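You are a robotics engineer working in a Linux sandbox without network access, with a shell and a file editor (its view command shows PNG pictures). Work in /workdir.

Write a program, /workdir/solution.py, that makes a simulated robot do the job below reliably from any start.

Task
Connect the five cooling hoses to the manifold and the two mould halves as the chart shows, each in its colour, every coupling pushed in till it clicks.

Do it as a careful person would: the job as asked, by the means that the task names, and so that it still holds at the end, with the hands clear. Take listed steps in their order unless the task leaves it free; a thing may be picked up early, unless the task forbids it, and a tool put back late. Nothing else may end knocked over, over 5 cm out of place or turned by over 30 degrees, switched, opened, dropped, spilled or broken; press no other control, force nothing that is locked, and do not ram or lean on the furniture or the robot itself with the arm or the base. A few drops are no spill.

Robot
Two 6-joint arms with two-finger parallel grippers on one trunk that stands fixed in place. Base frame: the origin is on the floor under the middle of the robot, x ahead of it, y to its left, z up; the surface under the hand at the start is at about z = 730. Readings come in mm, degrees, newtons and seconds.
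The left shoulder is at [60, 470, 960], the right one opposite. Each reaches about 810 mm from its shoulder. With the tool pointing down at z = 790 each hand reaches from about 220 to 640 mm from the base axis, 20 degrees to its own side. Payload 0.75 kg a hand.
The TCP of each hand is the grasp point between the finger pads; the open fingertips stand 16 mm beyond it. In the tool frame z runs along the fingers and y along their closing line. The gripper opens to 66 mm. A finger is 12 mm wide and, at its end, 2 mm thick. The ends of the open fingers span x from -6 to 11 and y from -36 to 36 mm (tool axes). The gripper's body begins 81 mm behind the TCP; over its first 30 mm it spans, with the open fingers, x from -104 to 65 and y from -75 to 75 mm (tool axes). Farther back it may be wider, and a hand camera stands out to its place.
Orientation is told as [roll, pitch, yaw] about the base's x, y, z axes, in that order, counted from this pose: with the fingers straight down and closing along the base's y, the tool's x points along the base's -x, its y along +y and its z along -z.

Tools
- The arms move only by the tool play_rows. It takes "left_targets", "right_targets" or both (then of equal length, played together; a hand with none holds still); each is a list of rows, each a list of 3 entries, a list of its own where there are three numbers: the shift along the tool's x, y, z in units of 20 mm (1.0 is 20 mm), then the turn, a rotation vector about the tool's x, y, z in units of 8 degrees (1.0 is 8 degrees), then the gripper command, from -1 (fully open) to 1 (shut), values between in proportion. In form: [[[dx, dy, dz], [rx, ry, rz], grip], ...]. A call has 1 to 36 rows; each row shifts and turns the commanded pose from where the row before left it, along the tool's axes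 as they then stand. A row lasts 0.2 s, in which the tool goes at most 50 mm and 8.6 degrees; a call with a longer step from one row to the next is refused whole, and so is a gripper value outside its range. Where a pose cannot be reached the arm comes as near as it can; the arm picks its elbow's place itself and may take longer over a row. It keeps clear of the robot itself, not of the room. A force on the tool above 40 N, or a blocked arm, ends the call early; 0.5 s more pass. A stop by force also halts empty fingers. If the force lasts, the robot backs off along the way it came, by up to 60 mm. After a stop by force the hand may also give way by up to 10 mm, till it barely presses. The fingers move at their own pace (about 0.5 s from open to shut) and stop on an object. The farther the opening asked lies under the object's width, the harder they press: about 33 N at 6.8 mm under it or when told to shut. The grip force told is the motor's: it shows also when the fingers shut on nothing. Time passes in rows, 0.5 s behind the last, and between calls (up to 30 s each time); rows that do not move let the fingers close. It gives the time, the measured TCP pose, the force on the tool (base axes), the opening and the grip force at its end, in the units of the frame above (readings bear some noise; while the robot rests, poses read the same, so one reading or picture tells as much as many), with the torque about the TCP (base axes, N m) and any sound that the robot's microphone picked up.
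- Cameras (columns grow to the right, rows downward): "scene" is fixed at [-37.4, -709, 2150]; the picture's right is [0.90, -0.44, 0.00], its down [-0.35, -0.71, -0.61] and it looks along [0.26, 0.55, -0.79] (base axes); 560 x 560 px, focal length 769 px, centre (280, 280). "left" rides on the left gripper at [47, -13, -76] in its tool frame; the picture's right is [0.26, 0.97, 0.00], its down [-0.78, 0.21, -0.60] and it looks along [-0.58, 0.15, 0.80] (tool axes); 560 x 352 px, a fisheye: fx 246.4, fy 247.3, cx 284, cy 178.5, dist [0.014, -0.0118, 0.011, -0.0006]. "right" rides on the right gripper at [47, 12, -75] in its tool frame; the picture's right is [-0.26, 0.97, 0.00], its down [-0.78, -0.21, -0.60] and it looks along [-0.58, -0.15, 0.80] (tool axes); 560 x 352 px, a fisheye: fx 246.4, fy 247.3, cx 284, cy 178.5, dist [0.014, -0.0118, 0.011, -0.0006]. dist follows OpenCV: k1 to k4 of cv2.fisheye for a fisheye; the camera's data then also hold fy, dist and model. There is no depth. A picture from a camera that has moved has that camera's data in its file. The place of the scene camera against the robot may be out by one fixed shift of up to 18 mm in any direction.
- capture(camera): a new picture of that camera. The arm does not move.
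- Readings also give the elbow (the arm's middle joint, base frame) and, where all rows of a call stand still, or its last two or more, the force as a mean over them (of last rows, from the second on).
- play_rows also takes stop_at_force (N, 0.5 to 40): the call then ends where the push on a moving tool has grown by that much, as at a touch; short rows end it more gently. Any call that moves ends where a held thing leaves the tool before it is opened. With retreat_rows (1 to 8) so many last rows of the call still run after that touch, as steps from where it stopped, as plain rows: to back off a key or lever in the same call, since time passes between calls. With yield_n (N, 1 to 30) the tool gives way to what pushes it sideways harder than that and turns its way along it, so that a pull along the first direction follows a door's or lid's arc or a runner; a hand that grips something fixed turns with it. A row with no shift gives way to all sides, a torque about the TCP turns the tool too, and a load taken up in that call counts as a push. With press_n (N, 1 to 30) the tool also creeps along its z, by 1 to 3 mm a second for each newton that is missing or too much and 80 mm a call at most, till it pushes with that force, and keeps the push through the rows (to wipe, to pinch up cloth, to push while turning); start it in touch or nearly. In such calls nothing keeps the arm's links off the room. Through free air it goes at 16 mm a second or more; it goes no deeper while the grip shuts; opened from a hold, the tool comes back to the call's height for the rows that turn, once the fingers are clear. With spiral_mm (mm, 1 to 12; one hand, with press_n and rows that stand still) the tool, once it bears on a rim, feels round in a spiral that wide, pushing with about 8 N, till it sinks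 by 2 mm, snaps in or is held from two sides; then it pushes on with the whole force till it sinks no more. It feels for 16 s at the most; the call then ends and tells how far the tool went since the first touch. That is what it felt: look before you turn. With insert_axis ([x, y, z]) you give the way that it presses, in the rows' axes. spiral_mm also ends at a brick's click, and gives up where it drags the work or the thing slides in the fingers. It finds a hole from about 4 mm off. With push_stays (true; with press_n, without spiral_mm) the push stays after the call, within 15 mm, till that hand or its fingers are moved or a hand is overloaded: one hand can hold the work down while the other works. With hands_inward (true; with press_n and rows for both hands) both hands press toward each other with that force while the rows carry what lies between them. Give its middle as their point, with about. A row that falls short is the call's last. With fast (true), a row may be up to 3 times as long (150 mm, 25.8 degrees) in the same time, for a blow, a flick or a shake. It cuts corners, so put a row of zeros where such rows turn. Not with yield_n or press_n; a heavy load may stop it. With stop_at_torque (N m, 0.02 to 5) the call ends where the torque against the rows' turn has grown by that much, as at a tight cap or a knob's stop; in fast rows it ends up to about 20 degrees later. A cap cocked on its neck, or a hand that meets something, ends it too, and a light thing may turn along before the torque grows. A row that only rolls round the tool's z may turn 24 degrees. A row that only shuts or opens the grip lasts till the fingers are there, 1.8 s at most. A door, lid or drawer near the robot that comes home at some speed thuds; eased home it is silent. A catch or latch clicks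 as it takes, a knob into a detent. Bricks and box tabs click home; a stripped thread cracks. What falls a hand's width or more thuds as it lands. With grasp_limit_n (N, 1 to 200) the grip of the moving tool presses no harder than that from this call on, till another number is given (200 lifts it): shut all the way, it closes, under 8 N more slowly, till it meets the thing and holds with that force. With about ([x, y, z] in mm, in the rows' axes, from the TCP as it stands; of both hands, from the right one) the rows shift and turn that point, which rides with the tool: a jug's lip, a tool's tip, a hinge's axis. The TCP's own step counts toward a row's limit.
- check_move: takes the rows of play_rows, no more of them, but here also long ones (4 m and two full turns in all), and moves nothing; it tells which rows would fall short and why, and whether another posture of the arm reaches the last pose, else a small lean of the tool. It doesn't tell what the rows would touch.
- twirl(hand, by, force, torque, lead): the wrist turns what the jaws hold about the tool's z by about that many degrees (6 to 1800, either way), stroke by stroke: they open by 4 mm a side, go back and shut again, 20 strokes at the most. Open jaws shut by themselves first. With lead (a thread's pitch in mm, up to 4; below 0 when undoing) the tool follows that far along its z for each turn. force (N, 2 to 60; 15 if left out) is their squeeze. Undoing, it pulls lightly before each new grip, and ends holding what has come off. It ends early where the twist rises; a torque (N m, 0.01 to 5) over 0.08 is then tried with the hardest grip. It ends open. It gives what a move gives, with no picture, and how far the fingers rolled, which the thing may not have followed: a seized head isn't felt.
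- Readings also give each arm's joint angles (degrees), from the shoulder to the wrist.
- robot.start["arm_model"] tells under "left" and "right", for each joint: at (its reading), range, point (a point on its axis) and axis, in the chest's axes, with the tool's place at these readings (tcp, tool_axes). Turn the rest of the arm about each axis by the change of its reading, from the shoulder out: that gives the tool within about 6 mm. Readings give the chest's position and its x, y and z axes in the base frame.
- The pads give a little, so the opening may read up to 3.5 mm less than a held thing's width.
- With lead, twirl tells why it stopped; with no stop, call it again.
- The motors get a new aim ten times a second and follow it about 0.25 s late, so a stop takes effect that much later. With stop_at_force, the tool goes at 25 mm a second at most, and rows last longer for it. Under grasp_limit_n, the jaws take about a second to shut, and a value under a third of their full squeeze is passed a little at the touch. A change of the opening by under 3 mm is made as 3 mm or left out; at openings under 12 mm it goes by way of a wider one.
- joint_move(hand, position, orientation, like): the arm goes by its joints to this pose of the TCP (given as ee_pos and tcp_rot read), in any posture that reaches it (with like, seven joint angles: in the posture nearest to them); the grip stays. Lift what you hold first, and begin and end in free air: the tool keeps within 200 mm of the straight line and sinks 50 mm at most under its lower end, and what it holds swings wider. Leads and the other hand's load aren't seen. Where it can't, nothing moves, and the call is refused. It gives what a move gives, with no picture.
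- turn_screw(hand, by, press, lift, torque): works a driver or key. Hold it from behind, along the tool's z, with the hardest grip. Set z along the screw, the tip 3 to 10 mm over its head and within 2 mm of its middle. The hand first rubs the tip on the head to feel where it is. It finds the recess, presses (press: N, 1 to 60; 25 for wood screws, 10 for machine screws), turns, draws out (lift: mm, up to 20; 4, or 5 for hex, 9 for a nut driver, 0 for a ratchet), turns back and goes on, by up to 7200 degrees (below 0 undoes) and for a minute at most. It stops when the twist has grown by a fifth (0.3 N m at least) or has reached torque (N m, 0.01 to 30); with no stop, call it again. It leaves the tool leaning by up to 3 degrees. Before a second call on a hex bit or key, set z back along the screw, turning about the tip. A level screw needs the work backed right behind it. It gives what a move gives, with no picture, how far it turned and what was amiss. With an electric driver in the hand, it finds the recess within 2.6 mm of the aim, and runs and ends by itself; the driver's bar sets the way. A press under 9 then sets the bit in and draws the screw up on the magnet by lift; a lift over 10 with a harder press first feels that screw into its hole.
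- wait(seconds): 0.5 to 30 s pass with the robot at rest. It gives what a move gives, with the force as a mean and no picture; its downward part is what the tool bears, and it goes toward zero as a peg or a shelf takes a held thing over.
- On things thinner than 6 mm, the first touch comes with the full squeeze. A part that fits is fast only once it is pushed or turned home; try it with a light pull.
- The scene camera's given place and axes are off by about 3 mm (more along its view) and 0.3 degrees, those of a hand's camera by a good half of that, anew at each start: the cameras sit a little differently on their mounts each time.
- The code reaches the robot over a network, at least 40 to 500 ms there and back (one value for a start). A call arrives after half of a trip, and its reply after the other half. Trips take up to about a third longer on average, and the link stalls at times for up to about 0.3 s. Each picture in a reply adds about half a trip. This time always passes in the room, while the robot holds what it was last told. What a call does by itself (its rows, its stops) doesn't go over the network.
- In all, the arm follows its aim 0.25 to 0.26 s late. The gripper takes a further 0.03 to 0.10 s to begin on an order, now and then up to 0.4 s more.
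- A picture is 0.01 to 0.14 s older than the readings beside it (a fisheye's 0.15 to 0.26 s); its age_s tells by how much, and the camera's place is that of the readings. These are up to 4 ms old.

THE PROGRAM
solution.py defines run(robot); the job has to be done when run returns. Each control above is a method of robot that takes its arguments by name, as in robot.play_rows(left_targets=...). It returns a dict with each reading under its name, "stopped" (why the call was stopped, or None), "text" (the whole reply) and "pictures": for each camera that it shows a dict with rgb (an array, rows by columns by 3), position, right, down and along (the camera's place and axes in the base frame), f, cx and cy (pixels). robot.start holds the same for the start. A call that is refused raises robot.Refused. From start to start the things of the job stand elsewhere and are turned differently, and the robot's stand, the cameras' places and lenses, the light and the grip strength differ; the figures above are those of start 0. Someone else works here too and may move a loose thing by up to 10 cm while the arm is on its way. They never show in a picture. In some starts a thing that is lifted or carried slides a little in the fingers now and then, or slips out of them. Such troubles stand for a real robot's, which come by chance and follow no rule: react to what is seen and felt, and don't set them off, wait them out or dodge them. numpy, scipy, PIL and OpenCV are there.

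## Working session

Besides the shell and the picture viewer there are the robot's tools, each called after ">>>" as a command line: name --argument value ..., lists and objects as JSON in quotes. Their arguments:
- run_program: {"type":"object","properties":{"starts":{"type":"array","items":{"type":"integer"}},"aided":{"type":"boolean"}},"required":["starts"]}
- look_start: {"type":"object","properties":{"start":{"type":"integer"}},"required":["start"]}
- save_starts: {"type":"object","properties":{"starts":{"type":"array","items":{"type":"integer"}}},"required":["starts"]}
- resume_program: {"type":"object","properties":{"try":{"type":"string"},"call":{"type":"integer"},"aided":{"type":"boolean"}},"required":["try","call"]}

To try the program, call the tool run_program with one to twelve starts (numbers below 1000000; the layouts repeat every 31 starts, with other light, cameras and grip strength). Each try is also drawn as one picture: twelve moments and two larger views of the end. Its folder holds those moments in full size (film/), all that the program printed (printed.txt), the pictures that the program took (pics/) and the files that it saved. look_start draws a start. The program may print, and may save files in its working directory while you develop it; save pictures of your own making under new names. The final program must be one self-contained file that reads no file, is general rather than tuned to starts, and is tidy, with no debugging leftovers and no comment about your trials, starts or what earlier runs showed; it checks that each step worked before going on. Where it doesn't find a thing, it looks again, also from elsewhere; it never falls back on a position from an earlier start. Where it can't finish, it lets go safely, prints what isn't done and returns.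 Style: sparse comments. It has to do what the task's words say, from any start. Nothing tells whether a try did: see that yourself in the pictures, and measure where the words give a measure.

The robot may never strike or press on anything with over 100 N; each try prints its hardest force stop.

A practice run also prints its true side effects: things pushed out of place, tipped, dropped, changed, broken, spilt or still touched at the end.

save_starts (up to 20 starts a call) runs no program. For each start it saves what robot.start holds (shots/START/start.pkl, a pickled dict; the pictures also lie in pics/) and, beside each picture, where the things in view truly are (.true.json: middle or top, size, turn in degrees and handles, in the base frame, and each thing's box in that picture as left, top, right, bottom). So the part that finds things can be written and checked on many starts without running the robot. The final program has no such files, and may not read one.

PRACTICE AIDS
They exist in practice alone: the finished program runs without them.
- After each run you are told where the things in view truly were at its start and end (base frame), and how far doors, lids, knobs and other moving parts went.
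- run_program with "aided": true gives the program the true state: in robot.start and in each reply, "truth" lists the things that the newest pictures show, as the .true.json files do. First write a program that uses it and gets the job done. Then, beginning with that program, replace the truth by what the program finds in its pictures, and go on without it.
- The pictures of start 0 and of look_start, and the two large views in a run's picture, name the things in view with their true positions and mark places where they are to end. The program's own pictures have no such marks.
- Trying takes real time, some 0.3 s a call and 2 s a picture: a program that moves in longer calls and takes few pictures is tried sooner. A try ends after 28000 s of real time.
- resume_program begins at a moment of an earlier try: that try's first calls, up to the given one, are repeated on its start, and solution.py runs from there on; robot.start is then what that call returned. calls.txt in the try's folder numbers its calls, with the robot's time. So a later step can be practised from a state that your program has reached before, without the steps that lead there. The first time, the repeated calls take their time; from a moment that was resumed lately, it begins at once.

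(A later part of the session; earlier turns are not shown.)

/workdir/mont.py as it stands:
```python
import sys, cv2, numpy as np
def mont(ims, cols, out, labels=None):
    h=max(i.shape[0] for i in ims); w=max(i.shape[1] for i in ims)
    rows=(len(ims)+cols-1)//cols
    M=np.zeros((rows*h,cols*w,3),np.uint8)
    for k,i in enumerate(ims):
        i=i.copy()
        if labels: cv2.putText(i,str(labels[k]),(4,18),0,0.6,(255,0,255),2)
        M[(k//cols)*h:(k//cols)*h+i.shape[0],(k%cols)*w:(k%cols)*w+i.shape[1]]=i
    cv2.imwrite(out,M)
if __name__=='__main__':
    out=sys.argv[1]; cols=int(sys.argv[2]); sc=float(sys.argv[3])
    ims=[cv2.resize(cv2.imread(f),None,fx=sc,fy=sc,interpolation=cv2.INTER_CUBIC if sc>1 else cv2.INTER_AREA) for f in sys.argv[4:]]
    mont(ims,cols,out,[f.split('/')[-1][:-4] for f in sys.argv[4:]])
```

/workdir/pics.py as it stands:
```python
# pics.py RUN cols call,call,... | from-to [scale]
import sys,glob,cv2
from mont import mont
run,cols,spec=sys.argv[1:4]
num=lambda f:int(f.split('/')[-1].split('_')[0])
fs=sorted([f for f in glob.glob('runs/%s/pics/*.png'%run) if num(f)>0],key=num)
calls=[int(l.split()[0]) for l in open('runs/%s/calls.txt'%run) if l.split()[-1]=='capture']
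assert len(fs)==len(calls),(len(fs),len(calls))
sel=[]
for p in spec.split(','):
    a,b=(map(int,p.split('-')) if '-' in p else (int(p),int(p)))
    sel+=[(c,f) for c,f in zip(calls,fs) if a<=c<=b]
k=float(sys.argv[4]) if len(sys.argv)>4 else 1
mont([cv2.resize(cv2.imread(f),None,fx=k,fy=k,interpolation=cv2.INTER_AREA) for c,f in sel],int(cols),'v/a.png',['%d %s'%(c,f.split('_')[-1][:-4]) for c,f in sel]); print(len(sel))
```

>>> run_program --starts '[136,141,112,113,114,115,116,117,118,119,120,121]'

```text
start 136: the program ran to its end; ended at 804 s after 524 calls; force stops 0; side effects: none; picture: runs/044_start136/film.png
truly, at the start (base frame, mm): blue hose middle [286.0, 180.0, 734.0]; blue hose coupling middle [300.0, 413.0, 738.0], turned 177.0 degrees; blue hose coupling middle [275.0, -54.0, 738.0], turned -3.0 degrees; blue hose middle [337.0, 67.0, 734.0]; blue hose coupling middle [317.0, 300.0, 738.0], turned -175.0 degrees; blue hose coupling middle [360.0, -166.0, 738.0], turned 5.0 degrees; red hose middle [405.0, 235.0, 735.0]; red hose coupling middle [433.0, 467.0, 738.0], turned 174.0 degrees; red hose coupling middle [374.0, 3.0, 738.0], turned -7.0 degrees; red hose middle [415.0, -5.0, 736.0]; red hose coupling middle [357.0, 221.0, 738.0], turned -145.0 degrees; red hose coupling middle [452.0, -236.0, 738.0], turned 6.0 degrees; yellow hose middle [451.0, 160.0, 735.0]; yellow hose coupling middle [449.0, 310.0, 738.0], turned 0.0 degrees; yellow hose coupling middle [452.0, 11.0, 738.0], turned -179.0 degrees; green riser block middle [320.0, -345.0, 755.0], turned -90.0 degrees
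truly, at the end (base frame, mm): blue hose middle [378.0, 88.0, 770.0]; blue hose coupling middle [497.0, 182.0, 775.0], turned 91.0 degrees; blue hose coupling middle [497.0, 5.0, 775.0], turned 91.0 degrees; blue hose middle [378.0, 295.0, 754.0]; blue hose coupling middle [497.0, 372.0, 775.0], turned 89.0 degrees; blue hose coupling middle [497.0, 226.0, 775.0], turned 94.0 degrees; red hose middle [384.0, 215.0, 761.0]; red hose coupling middle [497.0, 328.0, 775.0], turned -90.0 degrees; red hose coupling middle [496.0, 137.0, 775.0], turned 87.0 degrees; red hose middle [394.0, 14.0, 771.0]; red hose coupling middle [497.0, 95.0, 774.0], turned -94.0 degrees; red hose coupling middle [497.0, -126.0, 775.0], turned -92.0 degrees; yellow hose middle [415.0, -61.0, 765.0]; yellow hose coupling middle [497.0, -38.0, 775.0], turned -89.0 degrees; yellow hose coupling middle [497.0, -84.0, 775.0], turned 92.0 degrees; green riser block middle [320.0, -345.0, 755.0], turned -90.0 degrees
The yellow hose clicked into socket E.
The yellow hose clicked into socket D.
The blue hose clicked into socket A.
The blue hose clicked into socket 1.
The red hose clicked into socket F.
The red hose clicked into socket 4.
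The red hose clicked into socket 3.
The red hose clicked into socket B.
The blue hose clicked into socket C.
The blue hose clicked into socket 2.
All five hoses are connected.

start 141: the program ran to its end; ended at 1230 s after 799 calls; force stops 0; side effects: none; picture: runs/044_start141/film.png
truly, at the start (base frame, mm): blue hose middle [306.0, 308.0, 734.0]; blue hose coupling middle [328.0, 540.0, 738.0], turned 176.0 degrees; blue hose coupling middle [275.0, 76.0, 738.0], turned -10.0 degrees; blue hose middle [315.0, 75.0, 740.0]; blue hose coupling middle [318.0, 309.0, 738.0], turned -9.0 degrees; blue hose coupling middle [315.0, -159.0, 738.0], turned -180.0 degrees; red hose middle [335.0, 236.0, 734.0]; red hose coupling middle [373.0, 464.0, 738.0], turned 161.0 degrees; red hose coupling middle [355.0, 6.0, 738.0], turned 17.0 degrees; red hose middle [354.0, 152.0, 737.0]; red hose coupling middle [419.0, 375.0, 738.0], turned 171.0 degrees; red hose coupling middle [263.0, -63.0, 738.0], turned -25.0 degrees; yellow hose middle [463.0, 116.0, 735.0]; yellow hose coupling middle [467.0, 265.0, 738.0], turned -2.0 degrees; yellow hose coupling middle [458.0, -33.0, 738.0], turned 179.0 degrees; green riser block middle [320.0, -295.0, 755.0], turned -90.0 degrees
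truly, at the end (base frame, mm): blue hose middle [381.0, 140.0, 754.0]; blue hose coupling middle [497.0, 232.0, 775.0], turned 87.0 degrees; blue hose coupling middle [497.0, 55.0, 775.0], turned 91.0 degrees; blue hose middle [382.0, 326.0, 760.0]; blue hose coupling middle [497.0, 422.0, 775.0], turned 93.0 degrees; blue hose coupling middle [497.0, 276.0, 775.0], turned 92.0 degrees; red hose middle [384.0, 30.0, 761.0]; red hose coupling middle [497.0, 144.0, 775.0], turned 86.0 degrees; red hose coupling middle [497.0, -77.0, 775.0], turned 91.0 degrees; red hose middle [382.0, 294.0, 757.0]; red hose coupling middle [497.0, 378.0, 774.0], turned 91.0 degrees; red hose coupling middle [497.0, 188.0, 775.0], turned 89.0 degrees; yellow hose middle [415.0, -12.0, 770.0]; yellow hose coupling middle [497.0, 12.0, 775.0], turned -82.0 degrees; yellow hose coupling middle [497.0, -34.0, 775.0], turned 92.0 degrees; green riser block middle [320.0, -295.0, 755.0], turned -90.0 degrees
The yellow hose clicked into socket E.
The yellow hose clicked into socket D.
The blue hose clicked into socket C.
Setback: the fingers came down on something
Setback: the fingers came down on something
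The blue hose clicked into socket 2.
The red hose clicked into socket F.
The red hose clicked into socket 4.
Setback: the fingers came down on something
The red hose clicked into socket B.
The red hose clicked into socket 3.
The blue hose clicked into socket A.
The blue hose clicked into socket 1.
All five hoses are connected.

start 112: the program ran to its end; ended at 1179 s after 634 calls; force stops 0; side effects: none; picture: runs/044_start112/film.png
truly, at the start (base frame, mm): blue hose middle [241.0, 178.0, 734.0]; blue hose coupling middle [254.0, 412.0, 738.0], turned 177.0 degrees; blue hose coupling middle [227.0, -56.0, 738.0], turned -5.0 degrees; blue hose middle [257.0, 64.0, 734.0]; blue hose coupling middle [274.0, 297.0, 738.0], turned 176.0 degrees; blue hose coupling middle [241.0, -170.0, 738.0], turned -5.0 degrees; red hose middle [332.0, 164.0, 735.0]; red hose coupling middle [348.0, 398.0, 738.0], turned 176.0 degrees; red hose coupling middle [318.0, -69.0, 738.0], turned -4.0 degrees; red hose middle [415.0, 118.0, 735.0]; red hose coupling middle [417.0, 352.0, 738.0], turned 180.0 degrees; red hose coupling middle [416.0, -116.0, 738.0], turned 0.0 degrees; yellow hose middle [379.0, 155.0, 735.0]; yellow hose coupling middle [378.0, 304.0, 738.0], turned 0.0 degrees; yellow hose coupling middle [379.0, 6.0, 738.0], turned -179.0 degrees; green riser block middle [270.0, -345.0, 755.0], turned -90.0 degrees
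truly, at the end (base frame, mm): blue hose middle [328.0, 91.0, 763.0]; blue hose coupling middle [447.0, 182.0, 775.0], turned -92.0 degrees; blue hose coupling middle [447.0, 5.0, 775.0], turned 92.0 degrees; blue hose middle [327.0, 296.0, 760.0]; blue hose coupling middle [447.0, 372.0, 775.0], turned 88.0 degrees; blue hose coupling middle [447.0, 226.0, 775.0], turned 88.0 degrees; red hose middle [344.0, 196.0, 761.0]; red hose coupling middle [447.0, 327.0, 775.0], turned -83.0 degrees; red hose coupling middle [447.0, 137.0, 775.0], turned -95.0 degrees; red hose middle [338.0, -1.0, 754.0]; red hose coupling middle [447.0, 95.0, 775.0], turned 85.0 degrees; red hose coupling middle [447.0, -127.0, 775.0], turned 92.0 degrees; yellow hose middle [364.0, -60.0, 771.0]; yellow hose coupling middle [447.0, -38.0, 775.0], turned 88.0 degrees; yellow hose coupling middle [447.0, -84.0, 775.0], turned 91.0 degrees; green riser block middle [270.0, -345.0, 755.0], turned -90.0 degrees
The yellow hose clicked into socket E.
The yellow hose clicked into socket D.
The red hose clicked into socket B.
The red hose clicked into socket 3.
The red hose clicked into socket F.
The red hose clicked into socket 4.
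The blue hose clicked into socket A.
The blue hose clicked into socket 1.
The blue hose clicked into socket C.
The blue hose clicked into socket 2.
All five hoses are connected.

start 113: the program ran to its end; ended at 972 s after 591 calls; force stops 0; side effects: none; picture: runs/044_start113/film.png
truly, at the start (base frame, mm): blue hose middle [302.0, 161.0, 734.0]; blue hose coupling middle [300.0, 395.0, 738.0], turned -179.0 degrees; blue hose coupling middle [306.0, -73.0, 738.0], turned 1.0 degrees; blue hose middle [338.0, 21.0, 734.0]; blue hose coupling middle [318.0, 254.0, 738.0], turned -175.0 degrees; blue hose coupling middle [361.0, -212.0, 738.0], turned 6.0 degrees; red hose middle [400.0, 159.0, 738.0]; red hose coupling middle [466.0, 384.0, 738.0], turned 162.0 degrees; red hose coupling middle [353.0, -70.0, 738.0], turned -10.0 degrees; red hose middle [410.0, 97.0, 735.0]; red hose coupling middle [379.0, 329.0, 738.0], turned -172.0 degrees; red hose coupling middle [424.0, -136.0, 738.0], turned -1.0 degrees; yellow hose middle [448.0, 81.0, 735.0]; yellow hose coupling middle [445.0, 230.0, 738.0], turned 0.0 degrees; yellow hose coupling middle [450.0, -68.0, 738.0], turned -177.0 degrees; green riser block middle [320.0, -345.0, 755.0], turned -90.0 degrees
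truly, at the end (base frame, mm): blue hose middle [377.0, 295.0, 761.0]; blue hose coupling middle [497.0, 372.0, 775.0], turned 85.0 degrees; blue hose coupling middle [497.0, 226.0, 775.0], turned 87.0 degrees; blue hose middle [378.0, 91.0, 763.0]; blue hose coupling middle [497.0, 182.0, 775.0], turned -91.0 degrees; blue hose coupling middle [497.0, 5.0, 775.0], turned -90.0 degrees; red hose middle [394.0, 197.0, 762.0]; red hose coupling middle [497.0, 327.0, 775.0], turned 90.0 degrees; red hose coupling middle [497.0, 137.0, 774.0], turned -98.0 degrees; red hose middle [388.0, -2.0, 755.0]; red hose coupling middle [497.0, 95.0, 775.0], turned -92.0 degrees; red hose coupling middle [497.0, -127.0, 775.0], turned 90.0 degrees; yellow hose middle [415.0, -59.0, 771.0]; yellow hose coupling middle [497.0, -38.0, 775.0], turned 88.0 degrees; yellow hose coupling middle [497.0, -84.0, 775.0], turned 91.0 degrees; green riser block middle [320.0, -345.0, 755.0], turned -90.0 degrees
The yellow hose clicked into socket E.
The yellow hose clicked into socket D.
The red hose clicked into socket B.
The red hose clicked into socket 3.
The red hose clicked into socket F.
The red hose clicked into socket 4.
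The blue hose clicked into socket 2.
The blue hose clicked into socket C.
The blue hose clicked into socket A.
The blue hose clicked into socket 1.
All five hoses are connected.

start 114: the program ran to its end; ended at 1074 s after 635 calls; force stops 0; side effects: none; picture: runs/044_start114/film.png
truly, at the start (base frame, mm): blue hose middle [327.0, 254.0, 734.0]; blue hose coupling middle [358.0, 486.0, 738.0], turned 175.0 degrees; blue hose coupling middle [297.0, 22.0, 738.0], turned -6.0 degrees; blue hose middle [334.0, 106.0, 737.0]; blue hose coupling middle [286.0, 335.0, 738.0], turned -159.0 degrees; blue hose coupling middle [360.0, -127.0, 738.0], turned 3.0 degrees; red hose middle [378.0, 161.0, 735.0]; red hose coupling middle [388.0, 395.0, 738.0], turned 178.0 degrees; red hose coupling middle [371.0, -73.0, 738.0], turned -2.0 degrees; red hose middle [446.0, 126.0, 735.0]; red hose coupling middle [443.0, 360.0, 738.0], turned -179.0 degrees; red hose coupling middle [452.0, -108.0, 738.0], turned 1.0 degrees; yellow hose middle [432.0, 105.0, 735.0]; yellow hose coupling middle [434.0, 254.0, 738.0], turned -1.0 degrees; yellow hose coupling middle [429.0, -44.0, 738.0], turned 180.0 degrees; green riser block middle [320.0, -345.0, 755.0], turned -90.0 degrees
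truly, at the end (base frame, mm): blue hose middle [378.0, 90.0, 764.0]; blue hose coupling middle [497.0, 182.0, 774.0], turned 86.0 degrees; blue hose coupling middle [497.0, 5.0, 775.0], turned 92.0 degrees; blue hose middle [376.0, 296.0, 761.0]; blue hose coupling middle [497.0, 372.0, 774.0], turned -88.0 degrees; blue hose coupling middle [497.0, 226.0, 775.0], turned -88.0 degrees; red hose middle [393.0, 198.0, 760.0]; red hose coupling middle [497.0, 327.0, 775.0], turned 86.0 degrees; red hose coupling middle [497.0, 137.0, 774.0], turned 100.0 degrees; red hose middle [389.0, -1.0, 753.0]; red hose coupling middle [497.0, 95.0, 775.0], turned -92.0 degrees; red hose coupling middle [497.0, -127.0, 775.0], turned -94.0 degrees; yellow hose middle [414.0, -61.0, 772.0]; yellow hose coupling middle [497.0, -38.0, 775.0], turned -90.0 degrees; yellow hose coupling middle [497.0, -83.0, 775.0], turned 90.0 degrees; green riser block middle [320.0, -345.0, 755.0], turned -90.0 degrees
The yellow hose clicked into socket E.
The yellow hose clicked into socket D.
The red hose clicked into socket B.
The red hose clicked into socket 3.
The red hose clicked into socket F.
The red hose clicked into socket 4.
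The blue hose clicked into socket C.
The blue hose clicked into socket 2.
The blue hose clicked into socket A.
The blue hose clicked into socket 1.
All five hoses are connected.

start 115: the program ran to its end; ended at 1131 s after 638 calls; force stops 0; side effects: none; picture: runs/044_start115/film.png
truly, at the start (base frame, mm): blue hose middle [321.0, 246.0, 734.0]; blue hose coupling middle [362.0, 476.0, 738.0], turned 170.0 degrees; blue hose coupling middle [283.0, 15.0, 738.0], turned -10.0 degrees; blue hose middle [342.0, 33.0, 734.0]; blue hose coupling middle [342.0, 268.0, 738.0], turned -180.0 degrees; blue hose coupling middle [345.0, -200.0, 738.0], turned 0.0 degrees; red hose middle [404.0, 164.0, 735.0]; red hose coupling middle [439.0, 396.0, 738.0], turned 171.0 degrees; red hose coupling middle [373.0, -68.0, 738.0], turned -8.0 degrees; red hose middle [436.0, 49.0, 735.0]; red hose coupling middle [475.0, 279.0, 738.0], turned 172.0 degrees; red hose coupling middle [409.0, -183.0, 738.0], turned -2.0 degrees; yellow hose middle [472.0, 119.0, 739.0]; yellow hose coupling middle [430.0, 252.0, 738.0], turned -176.0 degrees; green riser block middle [320.0, -345.0, 755.0], turned -90.0 degrees; green riser block middle [410.0, -345.0, 755.0], turned -90.0 degrees
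truly, at the end (base frame, mm): blue hose middle [376.0, 296.0, 760.0]; blue hose coupling middle [497.0, 372.0, 775.0], turned 89.0 degrees; blue hose coupling middle [497.0, 226.0, 775.0], turned 75.0 degrees; blue hose middle [378.0, 93.0, 760.0]; blue hose coupling middle [497.0, 182.0, 775.0], turned -91.0 degrees; blue hose coupling middle [497.0, 5.0, 775.0], turned -92.0 degrees; red hose middle [391.0, 199.0, 760.0]; red hose coupling middle [497.0, 327.0, 775.0], turned 89.0 degrees; red hose coupling middle [497.0, 137.0, 774.0], turned 101.0 degrees; red hose middle [390.0, 2.0, 753.0]; red hose coupling middle [497.0, 94.0, 775.0], turned -91.0 degrees; red hose coupling middle [497.0, -126.0, 775.0], turned -101.0 degrees; yellow hose middle [414.0, -55.0, 774.0]; yellow hose coupling middle [497.0, -39.0, 775.0], turned 89.0 degrees; yellow hose coupling middle [496.0, -84.0, 775.0], turned 93.0 degrees; green riser block middle [320.0, -345.0, 755.0], turned -90.0 degrees
The red hose clicked into socket B.
The red hose clicked into socket 3.
The red hose clicked into socket F.
The red hose clicked into socket 4.
The yellow hose clicked into socket E.
The yellow hose clicked into socket D.
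The blue hose clicked into socket 2.
The blue hose clicked into socket C.
The blue hose clicked into socket A.
The blue hose clicked into socket 1.
All five hoses are connected.

start 116: the program ran to its end; ended at 1298 s after 723 calls; force stops 0; side effects: none; picture: runs/044_start116/film.png
truly, at the start (base frame, mm): blue hose middle [258.0, 174.0, 734.0]; blue hose coupling middle [273.0, 407.0, 738.0], turned 176.0 degrees; blue hose coupling middle [248.0, -60.0, 738.0], turned -3.0 degrees; blue hose middle [325.0, 99.0, 739.0]; blue hose coupling middle [472.0, 270.0, 739.0], turned 125.0 degrees; blue hose coupling middle [260.0, -119.0, 738.0], turned -7.0 degrees; red hose middle [312.0, 89.0, 735.0]; red hose coupling middle [319.0, 323.0, 738.0], turned 179.0 degrees; red hose coupling middle [303.0, -145.0, 738.0], turned -2.0 degrees; red hose middle [386.0, 135.0, 735.0]; red hose coupling middle [413.0, 367.0, 738.0], turned 175.0 degrees; red hose coupling middle [360.0, -97.0, 738.0], turned -5.0 degrees; yellow hose middle [383.0, 199.0, 737.0]; yellow hose coupling middle [370.0, 347.0, 738.0], turned -178.0 degrees; yellow hose coupling middle [423.0, 57.0, 738.0], turned 16.0 degrees; green riser block middle [360.0, -345.0, 755.0], turned -90.0 degrees
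truly, at the end (base frame, mm): blue hose middle [327.0, 296.0, 759.0]; blue hose coupling middle [447.0, 372.0, 775.0], turned 89.0 degrees; blue hose coupling middle [447.0, 226.0, 775.0], turned -89.0 degrees; blue hose middle [331.0, 99.0, 756.0]; blue hose coupling middle [447.0, 182.0, 775.0], turned 92.0 degrees; blue hose coupling middle [447.0, 5.0, 775.0], turned 81.0 degrees; red hose middle [333.0, -20.0, 761.0]; red hose coupling middle [447.0, 94.0, 775.0], turned -87.0 degrees; red hose coupling middle [447.0, -127.0, 775.0], turned -112.0 degrees; red hose middle [331.0, 229.0, 756.0]; red hose coupling middle [447.0, 328.0, 775.0], turned 85.0 degrees; red hose coupling middle [447.0, 138.0, 775.0], turned 92.0 degrees; yellow hose middle [365.0, -60.0, 771.0]; yellow hose coupling middle [447.0, -39.0, 775.0], turned 89.0 degrees; yellow hose coupling middle [447.0, -84.0, 775.0], turned 92.0 degrees; green riser block middle [270.0, -345.0, 755.0], turned -90.0 degrees
The yellow hose clicked into socket E.
The yellow hose clicked into socket D.
The red hose clicked into socket F.
The red hose clicked into socket 4.
The red hose clicked into socket B.
The red hose clicked into socket 3.
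The blue hose clicked into socket C.
The blue hose clicked into socket 2.
The blue hose clicked into socket A.
The blue hose clicked into socket 1.
All five hoses are connected.

start 117: the program ran to its end; ended at 1035 s after 582 calls; force stops 0; side effects: none; picture: runs/044_start117/film.png
truly, at the start (base frame, mm): blue hose middle [225.0, 192.0, 734.0]; blue hose coupling middle [223.0, 427.0, 738.0], turned -179.0 degrees; blue hose coupling middle [230.0, -41.0, 738.0], turned 1.0 degrees; blue hose middle [289.0, 69.0, 734.0]; blue hose coupling middle [287.0, 304.0, 738.0], turned -179.0 degrees; blue hose coupling middle [293.0, -164.0, 738.0], turned 1.0 degrees; red hose middle [346.0, 277.0, 735.0]; red hose coupling middle [384.0, 508.0, 738.0], turned 171.0 degrees; red hose coupling middle [313.0, 45.0, 738.0], turned -9.0 degrees; red hose middle [431.0, 143.0, 735.0]; red hose coupling middle [424.0, 375.0, 738.0], turned -170.0 degrees; red hose coupling middle [397.0, -87.0, 738.0], turned -14.0 degrees; yellow hose middle [404.0, 150.0, 738.0]; yellow hose coupling middle [372.0, 296.0, 738.0], turned -167.0 degrees; yellow hose coupling middle [446.0, 7.0, 738.0], turned 16.0 degrees; green riser block middle [360.0, -345.0, 755.0], turned -90.0 degrees
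truly, at the end (base frame, mm): blue hose middle [329.0, 89.0, 757.0]; blue hose coupling middle [447.0, 182.0, 774.0], turned -83.0 degrees; blue hose coupling middle [447.0, 5.0, 775.0], turned 92.0 degrees; blue hose middle [327.0, 295.0, 756.0]; blue hose coupling middle [447.0, 372.0, 775.0], turned 89.0 degrees; blue hose coupling middle [447.0, 226.0, 774.0], turned 121.0 degrees; red hose middle [333.0, -19.0, 762.0]; red hose coupling middle [447.0, 94.0, 775.0], turned 91.0 degrees; red hose coupling middle [447.0, -127.0, 775.0], turned 92.0 degrees; red hose middle [332.0, 228.0, 753.0]; red hose coupling middle [447.0, 328.0, 775.0], turned 88.0 degrees; red hose coupling middle [447.0, 138.0, 775.0], turned 111.0 degrees; yellow hose middle [364.0, -55.0, 775.0]; yellow hose coupling middle [447.0, -39.0, 775.0], turned 89.0 degrees; yellow hose coupling middle [446.0, -84.0, 774.0], turned 86.0 degrees; green riser block middle [270.0, -345.0, 755.0], turned -90.0 degrees
The red hose clicked into socket B.
The blue hose clicked into socket A.
The red hose clicked into socket 3.
The blue hose clicked into socket 1.
The yellow hose clicked into socket E.
The yellow hose clicked into socket D.
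The blue hose clicked into socket C.
The blue hose clicked into socket 2.
The red hose clicked into socket F.
The red hose clicked into socket 4.
All five hoses are connected.

start 118: the program ran to its end; ended at 1522 s after 957 calls; force stops 0; side effects: none; picture: runs/044_start118/film.png
truly, at the start (base frame, mm): blue hose middle [276.0, 198.0, 734.0]; blue hose coupling middle [274.0, 432.0, 738.0], turned -179.0 degrees; blue hose coupling middle [281.0, -36.0, 738.0], turned 1.0 degrees; blue hose middle [322.0, 47.0, 734.0]; blue hose coupling middle [316.0, 281.0, 738.0], turned -178.0 degrees; blue hose coupling middle [330.0, -186.0, 738.0], turned 2.0 degrees; red hose middle [372.0, 189.0, 735.0]; red hose coupling middle [389.0, 423.0, 738.0], turned 176.0 degrees; red hose coupling middle [357.0, -44.0, 738.0], turned -4.0 degrees; red hose middle [423.0, 144.0, 738.0]; red hose coupling middle [479.0, 370.0, 738.0], turned 173.0 degrees; red hose coupling middle [409.0, -88.0, 738.0], turned 3.0 degrees; yellow hose middle [447.0, 139.0, 737.0]; yellow hose coupling middle [421.0, 286.0, 738.0], turned -166.0 degrees; yellow hose coupling middle [473.0, -8.0, 738.0], turned 7.0 degrees; green riser block middle [320.0, -345.0, 755.0], turned -90.0 degrees
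truly, at the end (base frame, mm): blue hose middle [287.0, 6.0, 714.0]; blue hose coupling middle [165.0, 5.0, 543.0], turned -26.0 degrees; blue hose coupling middle [497.0, 5.0, 775.0], turned 88.0 degrees; blue hose middle [377.0, 295.0, 756.0]; blue hose coupling middle [497.0, 372.0, 775.0], turned 87.0 degrees; blue hose coupling middle [497.0, 226.0, 775.0], turned -91.0 degrees; red hose middle [386.0, 210.0, 756.0]; red hose coupling middle [497.0, 328.0, 775.0], turned -87.0 degrees; red hose coupling middle [496.0, 137.0, 775.0], turned -84.0 degrees; red hose middle [393.0, 12.0, 765.0]; red hose coupling middle [497.0, 95.0, 774.0], turned -85.0 degrees; red hose coupling middle [497.0, -126.0, 775.0], turned 88.0 degrees; yellow hose middle [415.0, -62.0, 769.0]; yellow hose coupling middle [497.0, -39.0, 775.0], turned 90.0 degrees; yellow hose coupling middle [497.0, -84.0, 774.0], turned 93.0 degrees; green riser block middle [410.0, -345.0, 755.0], turned -90.0 degrees
The red hose clicked into socket F.
The red hose clicked into socket 4.
The red hose clicked into socket B.
The red hose clicked into socket 3.
The blue hose clicked into socket A.
The blue hose clicked into socket 1.
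The yellow hose clicked into socket E.
The yellow hose clicked into socket D.
The blue hose clicked into socket C.
Not done: no blue hose is seen to be home in socket 2.

start 119: the program ran to its end; ended at 1505 s after 748 calls; force stops 0; side effects: none; picture: runs/044_start119/film.png
truly, at the start (base frame, mm): blue hose middle [304.0, 166.0, 734.0]; blue hose coupling middle [310.0, 400.0, 738.0], turned 178.0 degrees; blue hose coupling middle [301.0, -68.0, 738.0], turned -1.0 degrees; blue hose middle [363.0, 8.0, 734.0]; blue hose coupling middle [321.0, 239.0, 738.0], turned -170.0 degrees; blue hose coupling middle [398.0, -223.0, 738.0], turned 6.0 degrees; red hose middle [365.0, 237.0, 737.0]; red hose coupling middle [391.0, 469.0, 738.0], turned 174.0 degrees; red hose coupling middle [318.0, 8.0, 738.0], turned -29.0 degrees; red hose middle [429.0, 126.0, 735.0]; red hose coupling middle [468.0, 357.0, 738.0], turned 171.0 degrees; red hose coupling middle [394.0, -105.0, 738.0], turned -8.0 degrees; yellow hose middle [456.0, 107.0, 735.0]; yellow hose coupling middle [470.0, 256.0, 738.0], turned -9.0 degrees; yellow hose coupling middle [442.0, -41.0, 738.0], turned -12.0 degrees; green riser block middle [320.0, -345.0, 755.0], turned -90.0 degrees
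truly, at the end (base frame, mm): blue hose middle [377.0, 296.0, 756.0]; blue hose coupling middle [497.0, 372.0, 775.0], turned -84.0 degrees; blue hose coupling middle [497.0, 226.0, 775.0], turned -90.0 degrees; blue hose middle [379.0, 93.0, 762.0]; blue hose coupling middle [497.0, 182.0, 775.0], turned 90.0 degrees; blue hose coupling middle [497.0, 5.0, 775.0], turned 91.0 degrees; red hose middle [387.0, -11.0, 756.0]; red hose coupling middle [497.0, 94.0, 775.0], turned -91.0 degrees; red hose coupling middle [497.0, -128.0, 775.0], turned -88.0 degrees; red hose middle [381.0, 231.0, 753.0]; red hose coupling middle [497.0, 328.0, 775.0], turned 88.0 degrees; red hose coupling middle [497.0, 138.0, 775.0], turned 95.0 degrees; yellow hose middle [414.0, -63.0, 769.0]; yellow hose coupling middle [497.0, -39.0, 774.0], turned -84.0 degrees; yellow hose coupling middle [497.0, -84.0, 775.0], turned 91.0 degrees; green riser block middle [320.0, -345.0, 755.0], turned -90.0 degrees
The red hose clicked into socket B.
The red hose clicked into socket 3.
The yellow hose clicked into socket E.
The yellow hose clicked into socket D.
The blue hose clicked into socket 2.
The blue hose clicked into socket C.
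The blue hose clicked into socket A.
The blue hose clicked into socket 1.
The red hose clicked into socket F.
The red hose clicked into socket 4.
The blue hose clicked into socket C.
All five hoses are connected.

start 120: the program ran to its end; ended at 1149 s after 692 calls; force stops 0; side effects: none; picture: runs/044_start120/film.png
truly, at the start (base frame, mm): blue hose middle [236.0, 141.0, 734.0]; blue hose coupling middle [233.0, 375.0, 738.0], turned -179.0 degrees; blue hose coupling middle [242.0, -93.0, 738.0], turned 1.0 degrees; blue hose middle [280.0, 60.0, 734.0]; blue hose coupling middle [275.0, 294.0, 738.0], turned -178.0 degrees; blue hose coupling middle [288.0, -174.0, 738.0], turned 2.0 degrees; red hose middle [331.0, 239.0, 735.0]; red hose coupling middle [343.0, 473.0, 738.0], turned 177.0 degrees; red hose coupling middle [322.0, 5.0, 738.0], turned -3.0 degrees; red hose middle [443.0, 5.0, 735.0]; red hose coupling middle [430.0, 238.0, 738.0], turned -177.0 degrees; red hose coupling middle [459.0, -229.0, 738.0], turned 4.0 degrees; yellow hose middle [364.0, 193.0, 735.0]; yellow hose coupling middle [363.0, 342.0, 738.0], turned 0.0 degrees; yellow hose coupling middle [365.0, 44.0, 738.0], turned -179.0 degrees; green riser block middle [360.0, -345.0, 755.0], turned -90.0 degrees
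truly, at the end (base frame, mm): blue hose middle [329.0, 89.0, 759.0]; blue hose coupling middle [447.0, 182.0, 775.0], turned 6.0 degrees; blue hose coupling middle [447.0, 4.0, 775.0], turned 122.0 degrees; blue hose middle [326.0, 301.0, 759.0]; blue hose coupling middle [447.0, 372.0, 774.0], turned -92.0 degrees; blue hose coupling middle [447.0, 226.0, 774.0], turned -87.0 degrees; red hose middle [334.0, -18.0, 757.0]; red hose coupling middle [447.0, 94.0, 775.0], turned 89.0 degrees; red hose coupling middle [447.0, -127.0, 775.0], turned 92.0 degrees; red hose middle [331.0, 231.0, 754.0]; red hose coupling middle [447.0, 328.0, 775.0], turned 90.0 degrees; red hose coupling middle [447.0, 138.0, 774.0], turned 92.0 degrees; yellow hose middle [364.0, -59.0, 769.0]; yellow hose coupling middle [447.0, -38.0, 775.0], turned 88.0 degrees; yellow hose coupling middle [447.0, -83.0, 775.0], turned 95.0 degrees; green riser block middle [270.0, -345.0, 755.0], turned -90.0 degrees
The yellow hose clicked into socket E.
The yellow hose clicked into socket D.
The red hose clicked into socket B.
The red hose clicked into socket 3.
The blue hose clicked into socket A.
The blue hose clicked into socket 1.
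The red hose clicked into socket F.
The red hose clicked into socket 4.
The blue hose clicked into socket C.
The blue hose clicked into socket 2.
All five hoses are connected.

start 121: the program ran to its end; ended at 1139 s after 727 calls; force stops 0; side effects: none; picture: runs/044_start121/film.png
truly, at the start (base frame, mm): blue hose middle [321.0, 187.0, 738.0]; blue hose coupling middle [284.0, 415.0, 738.0], turned 180.0 degrees; blue hose coupling middle [419.0, -20.0, 745.0], turned 39.0 degrees; blue hose middle [311.0, 100.0, 734.0]; blue hose coupling middle [323.0, 334.0, 738.0], turned 179.0 degrees; blue hose coupling middle [288.0, -132.0, 738.0], turned -6.0 degrees; red hose middle [345.0, 218.0, 735.0]; red hose coupling middle [350.0, 452.0, 738.0], turned 179.0 degrees; red hose coupling middle [343.0, -16.0, 738.0], turned -1.0 degrees; red hose middle [426.0, 126.0, 734.0]; red hose coupling middle [450.0, 358.0, 738.0], turned 170.0 degrees; red hose coupling middle [422.0, -108.0, 738.0], turned 22.0 degrees; yellow hose middle [454.0, 177.0, 735.0]; yellow hose coupling middle [462.0, 326.0, 738.0], turned 178.0 degrees; yellow hose coupling middle [443.0, 29.0, 738.0], turned -5.0 degrees; hose chart middle [758.0, 215.0, 863.0], turned -80.0 degrees
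truly, at the end (base frame, mm): blue hose middle [382.0, 110.0, 761.0]; blue hose coupling middle [497.0, 183.0, 775.0], turned 87.0 degrees; blue hose coupling middle [497.0, 5.0, 775.0], turned 88.0 degrees; blue hose middle [382.0, 272.0, 767.0]; blue hose coupling middle [497.0, 371.0, 775.0], turned 92.0 degrees; blue hose coupling middle [497.0, 225.0, 775.0], turned -124.0 degrees; red hose middle [383.0, -19.0, 764.0]; red hose coupling middle [497.0, 94.0, 775.0], turned -91.0 degrees; red hose coupling middle [497.0, -127.0, 775.0], turned 96.0 degrees; red hose middle [382.0, 230.0, 753.0]; red hose coupling middle [497.0, 328.0, 775.0], turned 88.0 degrees; red hose coupling middle [497.0, 138.0, 775.0], turned 93.0 degrees; yellow hose middle [415.0, -59.0, 770.0]; yellow hose coupling middle [497.0, -38.0, 775.0], turned 88.0 degrees; yellow hose coupling middle [497.0, -84.0, 775.0], turned 93.0 degrees; green riser block middle [320.0, -345.0, 755.0], turned -90.0 degrees
The yellow hose clicked into socket E.
Setback: the hose slipped out
The yellow hose clicked into socket D.
The red hose clicked into socket B.
The red hose clicked into socket 3.
The blue hose clicked into socket A.
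The blue hose clicked into socket 1.
The blue hose clicked into socket C.
The blue hose clicked into socket 2.
The red hose clicked into socket F.
The red hose clicked into socket 4.
All five hoses are connected.
```

View /workdir/runs/044_start118/film.png

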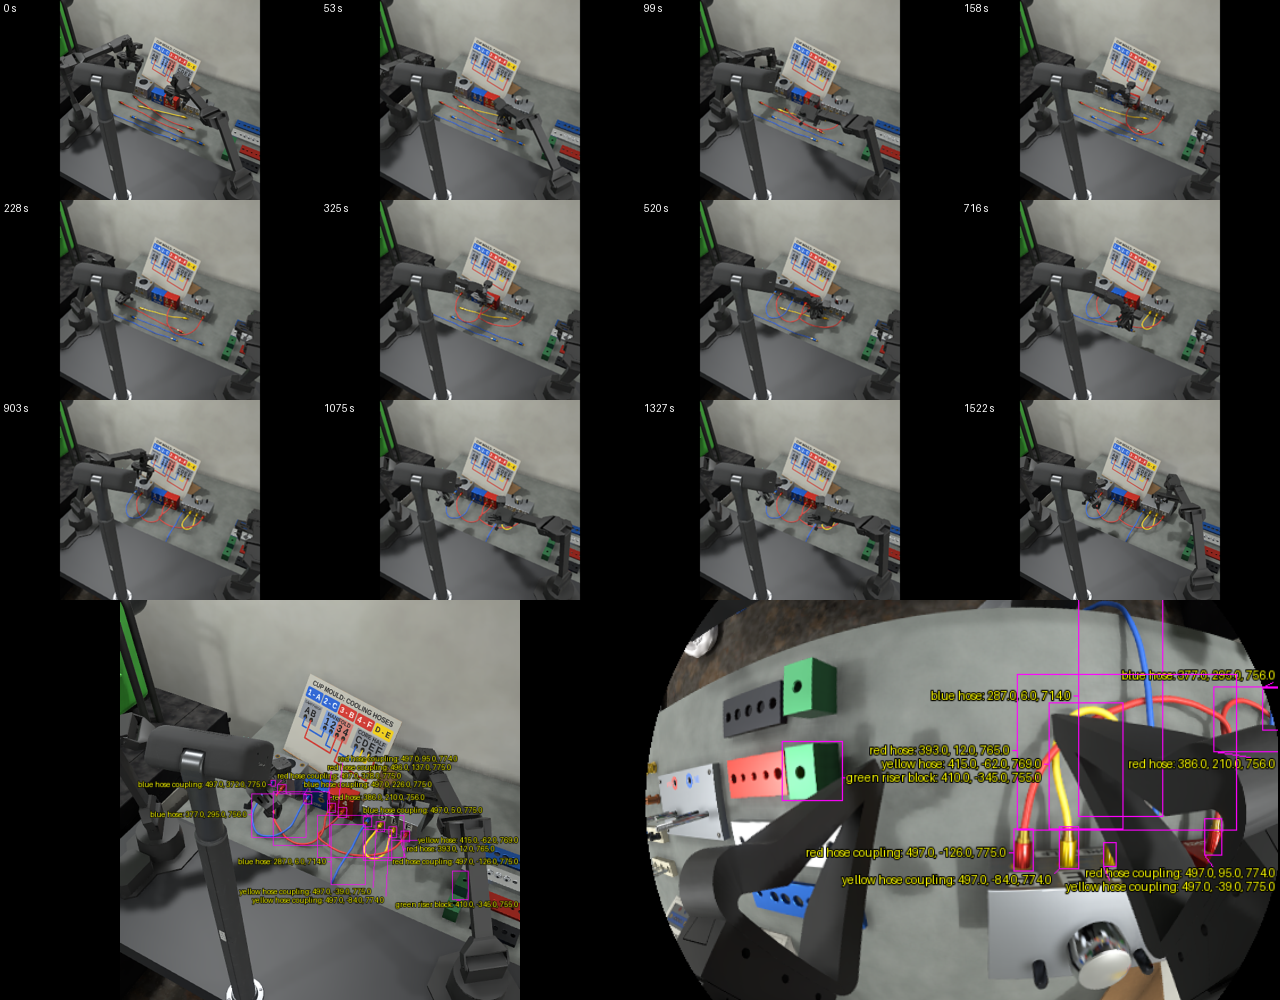

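View /workdir/runs/044_start119/film.png

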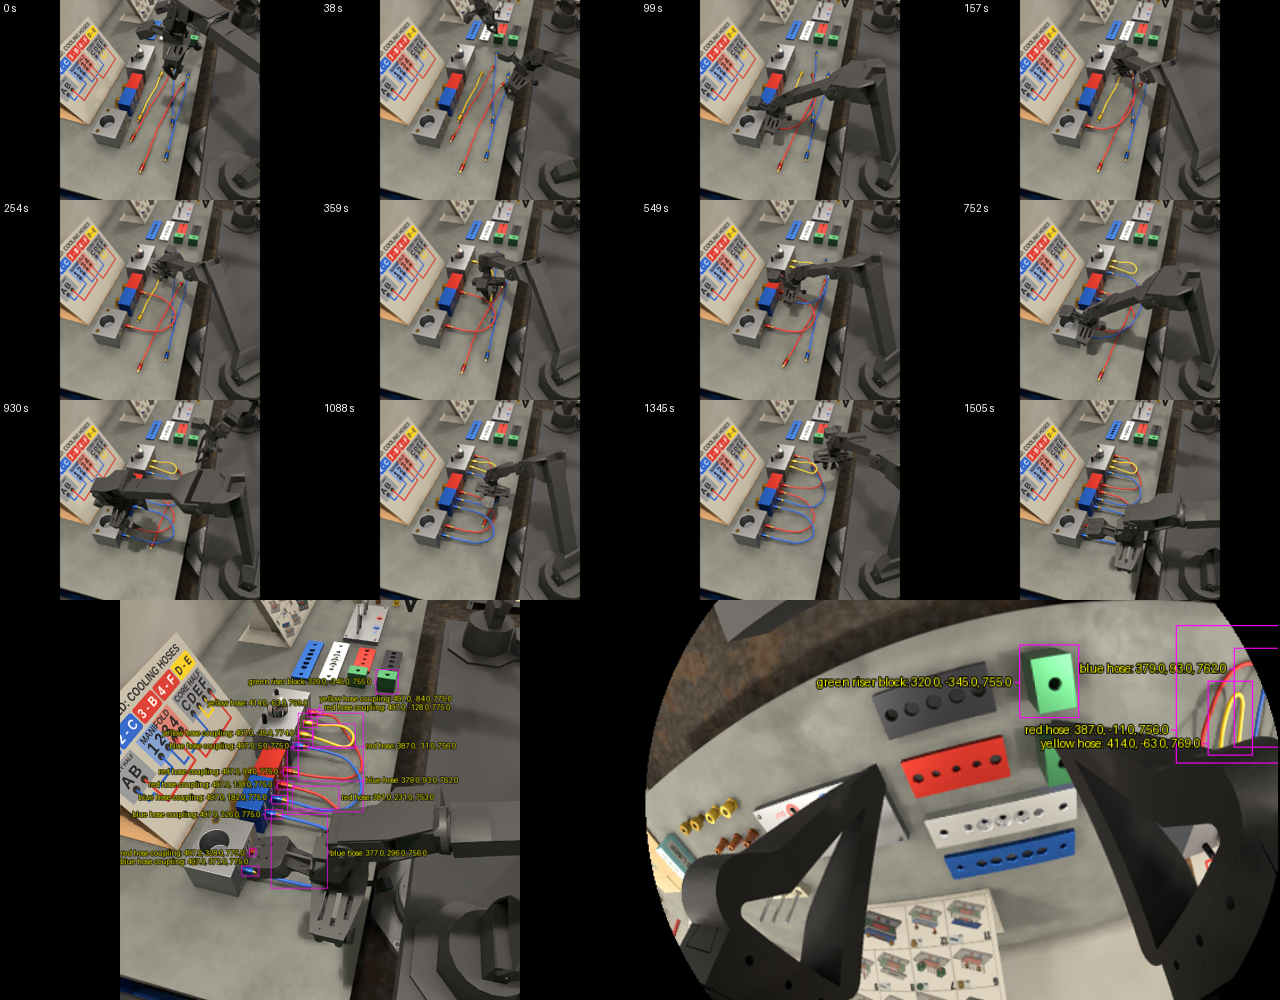

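>>> save_starts --starts '[118,119,141]'

```text
shots/118: start.pkl, pics/000_scene.true.json, pics/000_right.true.json, pics/000_left.true.json
shots/119: start.pkl, pics/000_scene.true.json, pics/000_right.true.json, pics/000_left.true.json
shots/141: start.pkl, pics/000_scene.true.json, pics/000_right.true.json, pics/000_left.true.json
```

```bash
cd /workdir && (OMP_NUM_THREADS=1 python3 rebuild.py 044_start119 > /tmp/a.txt 2>&1 &); OMP_NUM_THREADS=1 python3 rebuild.py 044_start118; cat /tmp/a.txt
```

```text
1 16 []
2 61 ['F']
3 118 ['4', 'F']
4 165 ['4', 'B', 'F']
5 211 ['3', '4', 'B', 'F']
6 257 ['3', '4', 'A', 'B', 'F']
7 303 ['1', '3', '4', 'A', 'B', 'F']
8 361 ['1', '3', '4', 'A', 'B', 'E', 'F']
9 420 ['1', '3', '4', 'A', 'B', 'D', 'E', 'F']
10 467 ['1', '3', '4', 'A', 'B', 'C', 'D', 'E', 'F']
11 479 ['1', '3', '4', 'A', 'B', 'C', 'D', 'E', 'F']
12 491 ['1', '3', '4', 'A', 'B', 'C', 'D', 'E', 'F']
13 512 ['1', '3', '4', 'A', 'B', 'C', 'D', 'E', 'F']
14 524 ['1', '3', '4', 'A', 'B', 'C', 'D', 'E', 'F']
15 536 ['1', '3', '4', 'A', 'B', 'C', 'D', 'E', 'F']
16 548 ['1', '3', '4', 'A', 'B', 'C', 'D', 'E', 'F']
17 569 ['1', '3', '4', 'A', 'B', 'C', 'D', 'E', 'F']
18 581 ['1', '3', '4', 'A', 'B', 'C', 'D', 'E', 'F']
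19 593 ['1', '3', '4', 'A', 'B', 'C', 'D', 'E', 'F']
20 605 ['1', '3', '4', 'A', 'B', 'C', 'D', 'E', 'F']
21 626 ['1', '3', '4', 'A', 'B', 'C', 'D', 'E', 'F']
22 638 ['1', '3', '4', 'A', 'B', 'C', 'D', 'E', 'F']
23 650 ['1', '3', '4', 'A', 'B', 'C', 'D', 'E', 'F']
24 662 ['1', '3', '4', 'A', 'B', 'C', 'D', 'E', 'F']
25 683 ['1', '3', '4', 'A', 'B', 'C', 'D', 'E', 'F']
26 695 ['1', '3', '4', 'A', 'B', 'C', 'D', 'E', 'F']
27 707 ['1', '3', '4', 'A', 'B', 'C', 'D', 'E', 'F']
28 719 ['1', '3', '4', 'A', 'B', 'C', 'D', 'E', 'F']
29 740 ['1', '3', '4', 'A', 'B', 'C', 'D', 'E', 'F']
30 752 ['1', '3', '4', 'A', 'B', 'C', 'D', 'E', 'F']
31 764 ['1', '3', '4', 'A', 'B', 'C', 'D', 'E', 'F']
32 776 ['1', '3', '4', 'A', 'B', 'C', 'D', 'E', 'F']
33 797 ['1', '3', '4', 'A', 'B', 'C', 'D', 'E', 'F']
34 809 ['1', '3', '4', 'A', 'B', 'C', 'D', 'E', 'F']
35 821 ['1', '3', '4', 'A', 'B', 'C', 'D', 'E', 'F']
36 833 ['1', '3', '4', 'A', 'B', 'C', 'D', 'E', 'F']
37 854 ['1', '3', '4', 'A', 'B', 'C', 'D', 'E', 'F']
38 866 ['1', '3', '4', 'A', 'B', 'C', 'D', 'E', 'F']
39 878 ['1', '3', '4', 'A', 'B', 'C', 'D', 'E', 'F']
40 890 ['1', '3', '4', 'A', 'B', 'C', 'D', 'E', 'F']
41 911 ['1', '3', '4', 'A', 'B', 'C', 'D', 'E', 'F']
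42 923 ['1', '3', '4', 'A', 'B', 'C', 'D', 'E', 'F']
43 935 ['1', '3', '4', 'A', 'B', 'C', 'D', 'E', 'F']
44 947 ['1', '3', '4', 'A', 'B', 'C', 'D', 'E', 'F']
[511.5 370.6 733.3   0. ]
1 16 []
2 60 ['B']
3 105 ['3', 'B']
4 153 ['3', 'B', 'E']
5 201 ['3', 'B', 'D', 'E']
6 237 ['3', 'B', 'D', 'E']
7 283 ['2', '3', 'B', 'D', 'E']
8 331 ['2', '3', 'B', 'C', 'D', 'E']
9 377 ['2', '3', 'A', 'B', 'C', 'D', 'E']
10 423 ['1', '2', '3', 'A', 'B', 'C', 'D', 'E']
11 461 ['1', '2', '3', 'A', 'B', 'C', 'D', 'E']
12 519 ['1', '2', '3', 'A', 'B', 'C', 'D', 'E', 'F']
13 557 ['1', '2', '3', 'A', 'B', 'C', 'D', 'E', 'F']
14 655 ['1', '2', '3', '4', 'A', 'B', 'C', 'D', 'E', 'F']
15 692 ['1', '2', '3', '4', 'A', 'B', 'C', 'D', 'E', 'F']
[512.5 368.1 728.9  -0. ]
```

```bash
cd /workdir && python3 t4.py 044_start118:9 044_start118:10 044_start118:12; cp v/a.png v/b.png; python3 pics.py 044_start119 4 600-700 .6
```

```text
== 044_start118:9
  margins blue [7, 184, 184]
   blue True [-234.4   58.6    6.2] 90 m1.06 [-228.9 -406.2    9.1] -89 m1.05 
  option blue 1 C -233 snags 0.0 cover 1.1 sequel 0.0 left 4.3
  option blue 0 2 -233 snags 0.0 cover 0.0 sequel 30.0 False
PLUG blue C left [-229.  -402.3    8.8  -88.9   19.9    0. ] 30.0 
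time 0.3
== 044_start118:10
  margins blue [36, 516]
   blue True C 0 m1.00 [-308.7 -242.8   95.1]
  option blue 1 2 -217 snags 0.0 cover 0.0 sequel 0.0 None
  option blue 1 2 -217 snags 0.0 cover 0.0 sequel 0.0 None
  option blue 1 2 -217 snags 0.0 cover 0.0 sequel 0.0 None
None
time 1.3
== 044_start118:12
  margins blue [28, 516]
   blue True C 0 m1.00 [-311.5 -218.8   87.2]
  option blue 1 2 -216 snags 0.0 cover 0.0 sequel 0.0 None
  option blue 1 2 -216 snags 0.0 cover 0.0 sequel 0.0 None
  option blue 1 2 -216 snags 0.0 cover 0.0 sequel 0.0 None
None
time 2.0
24
```

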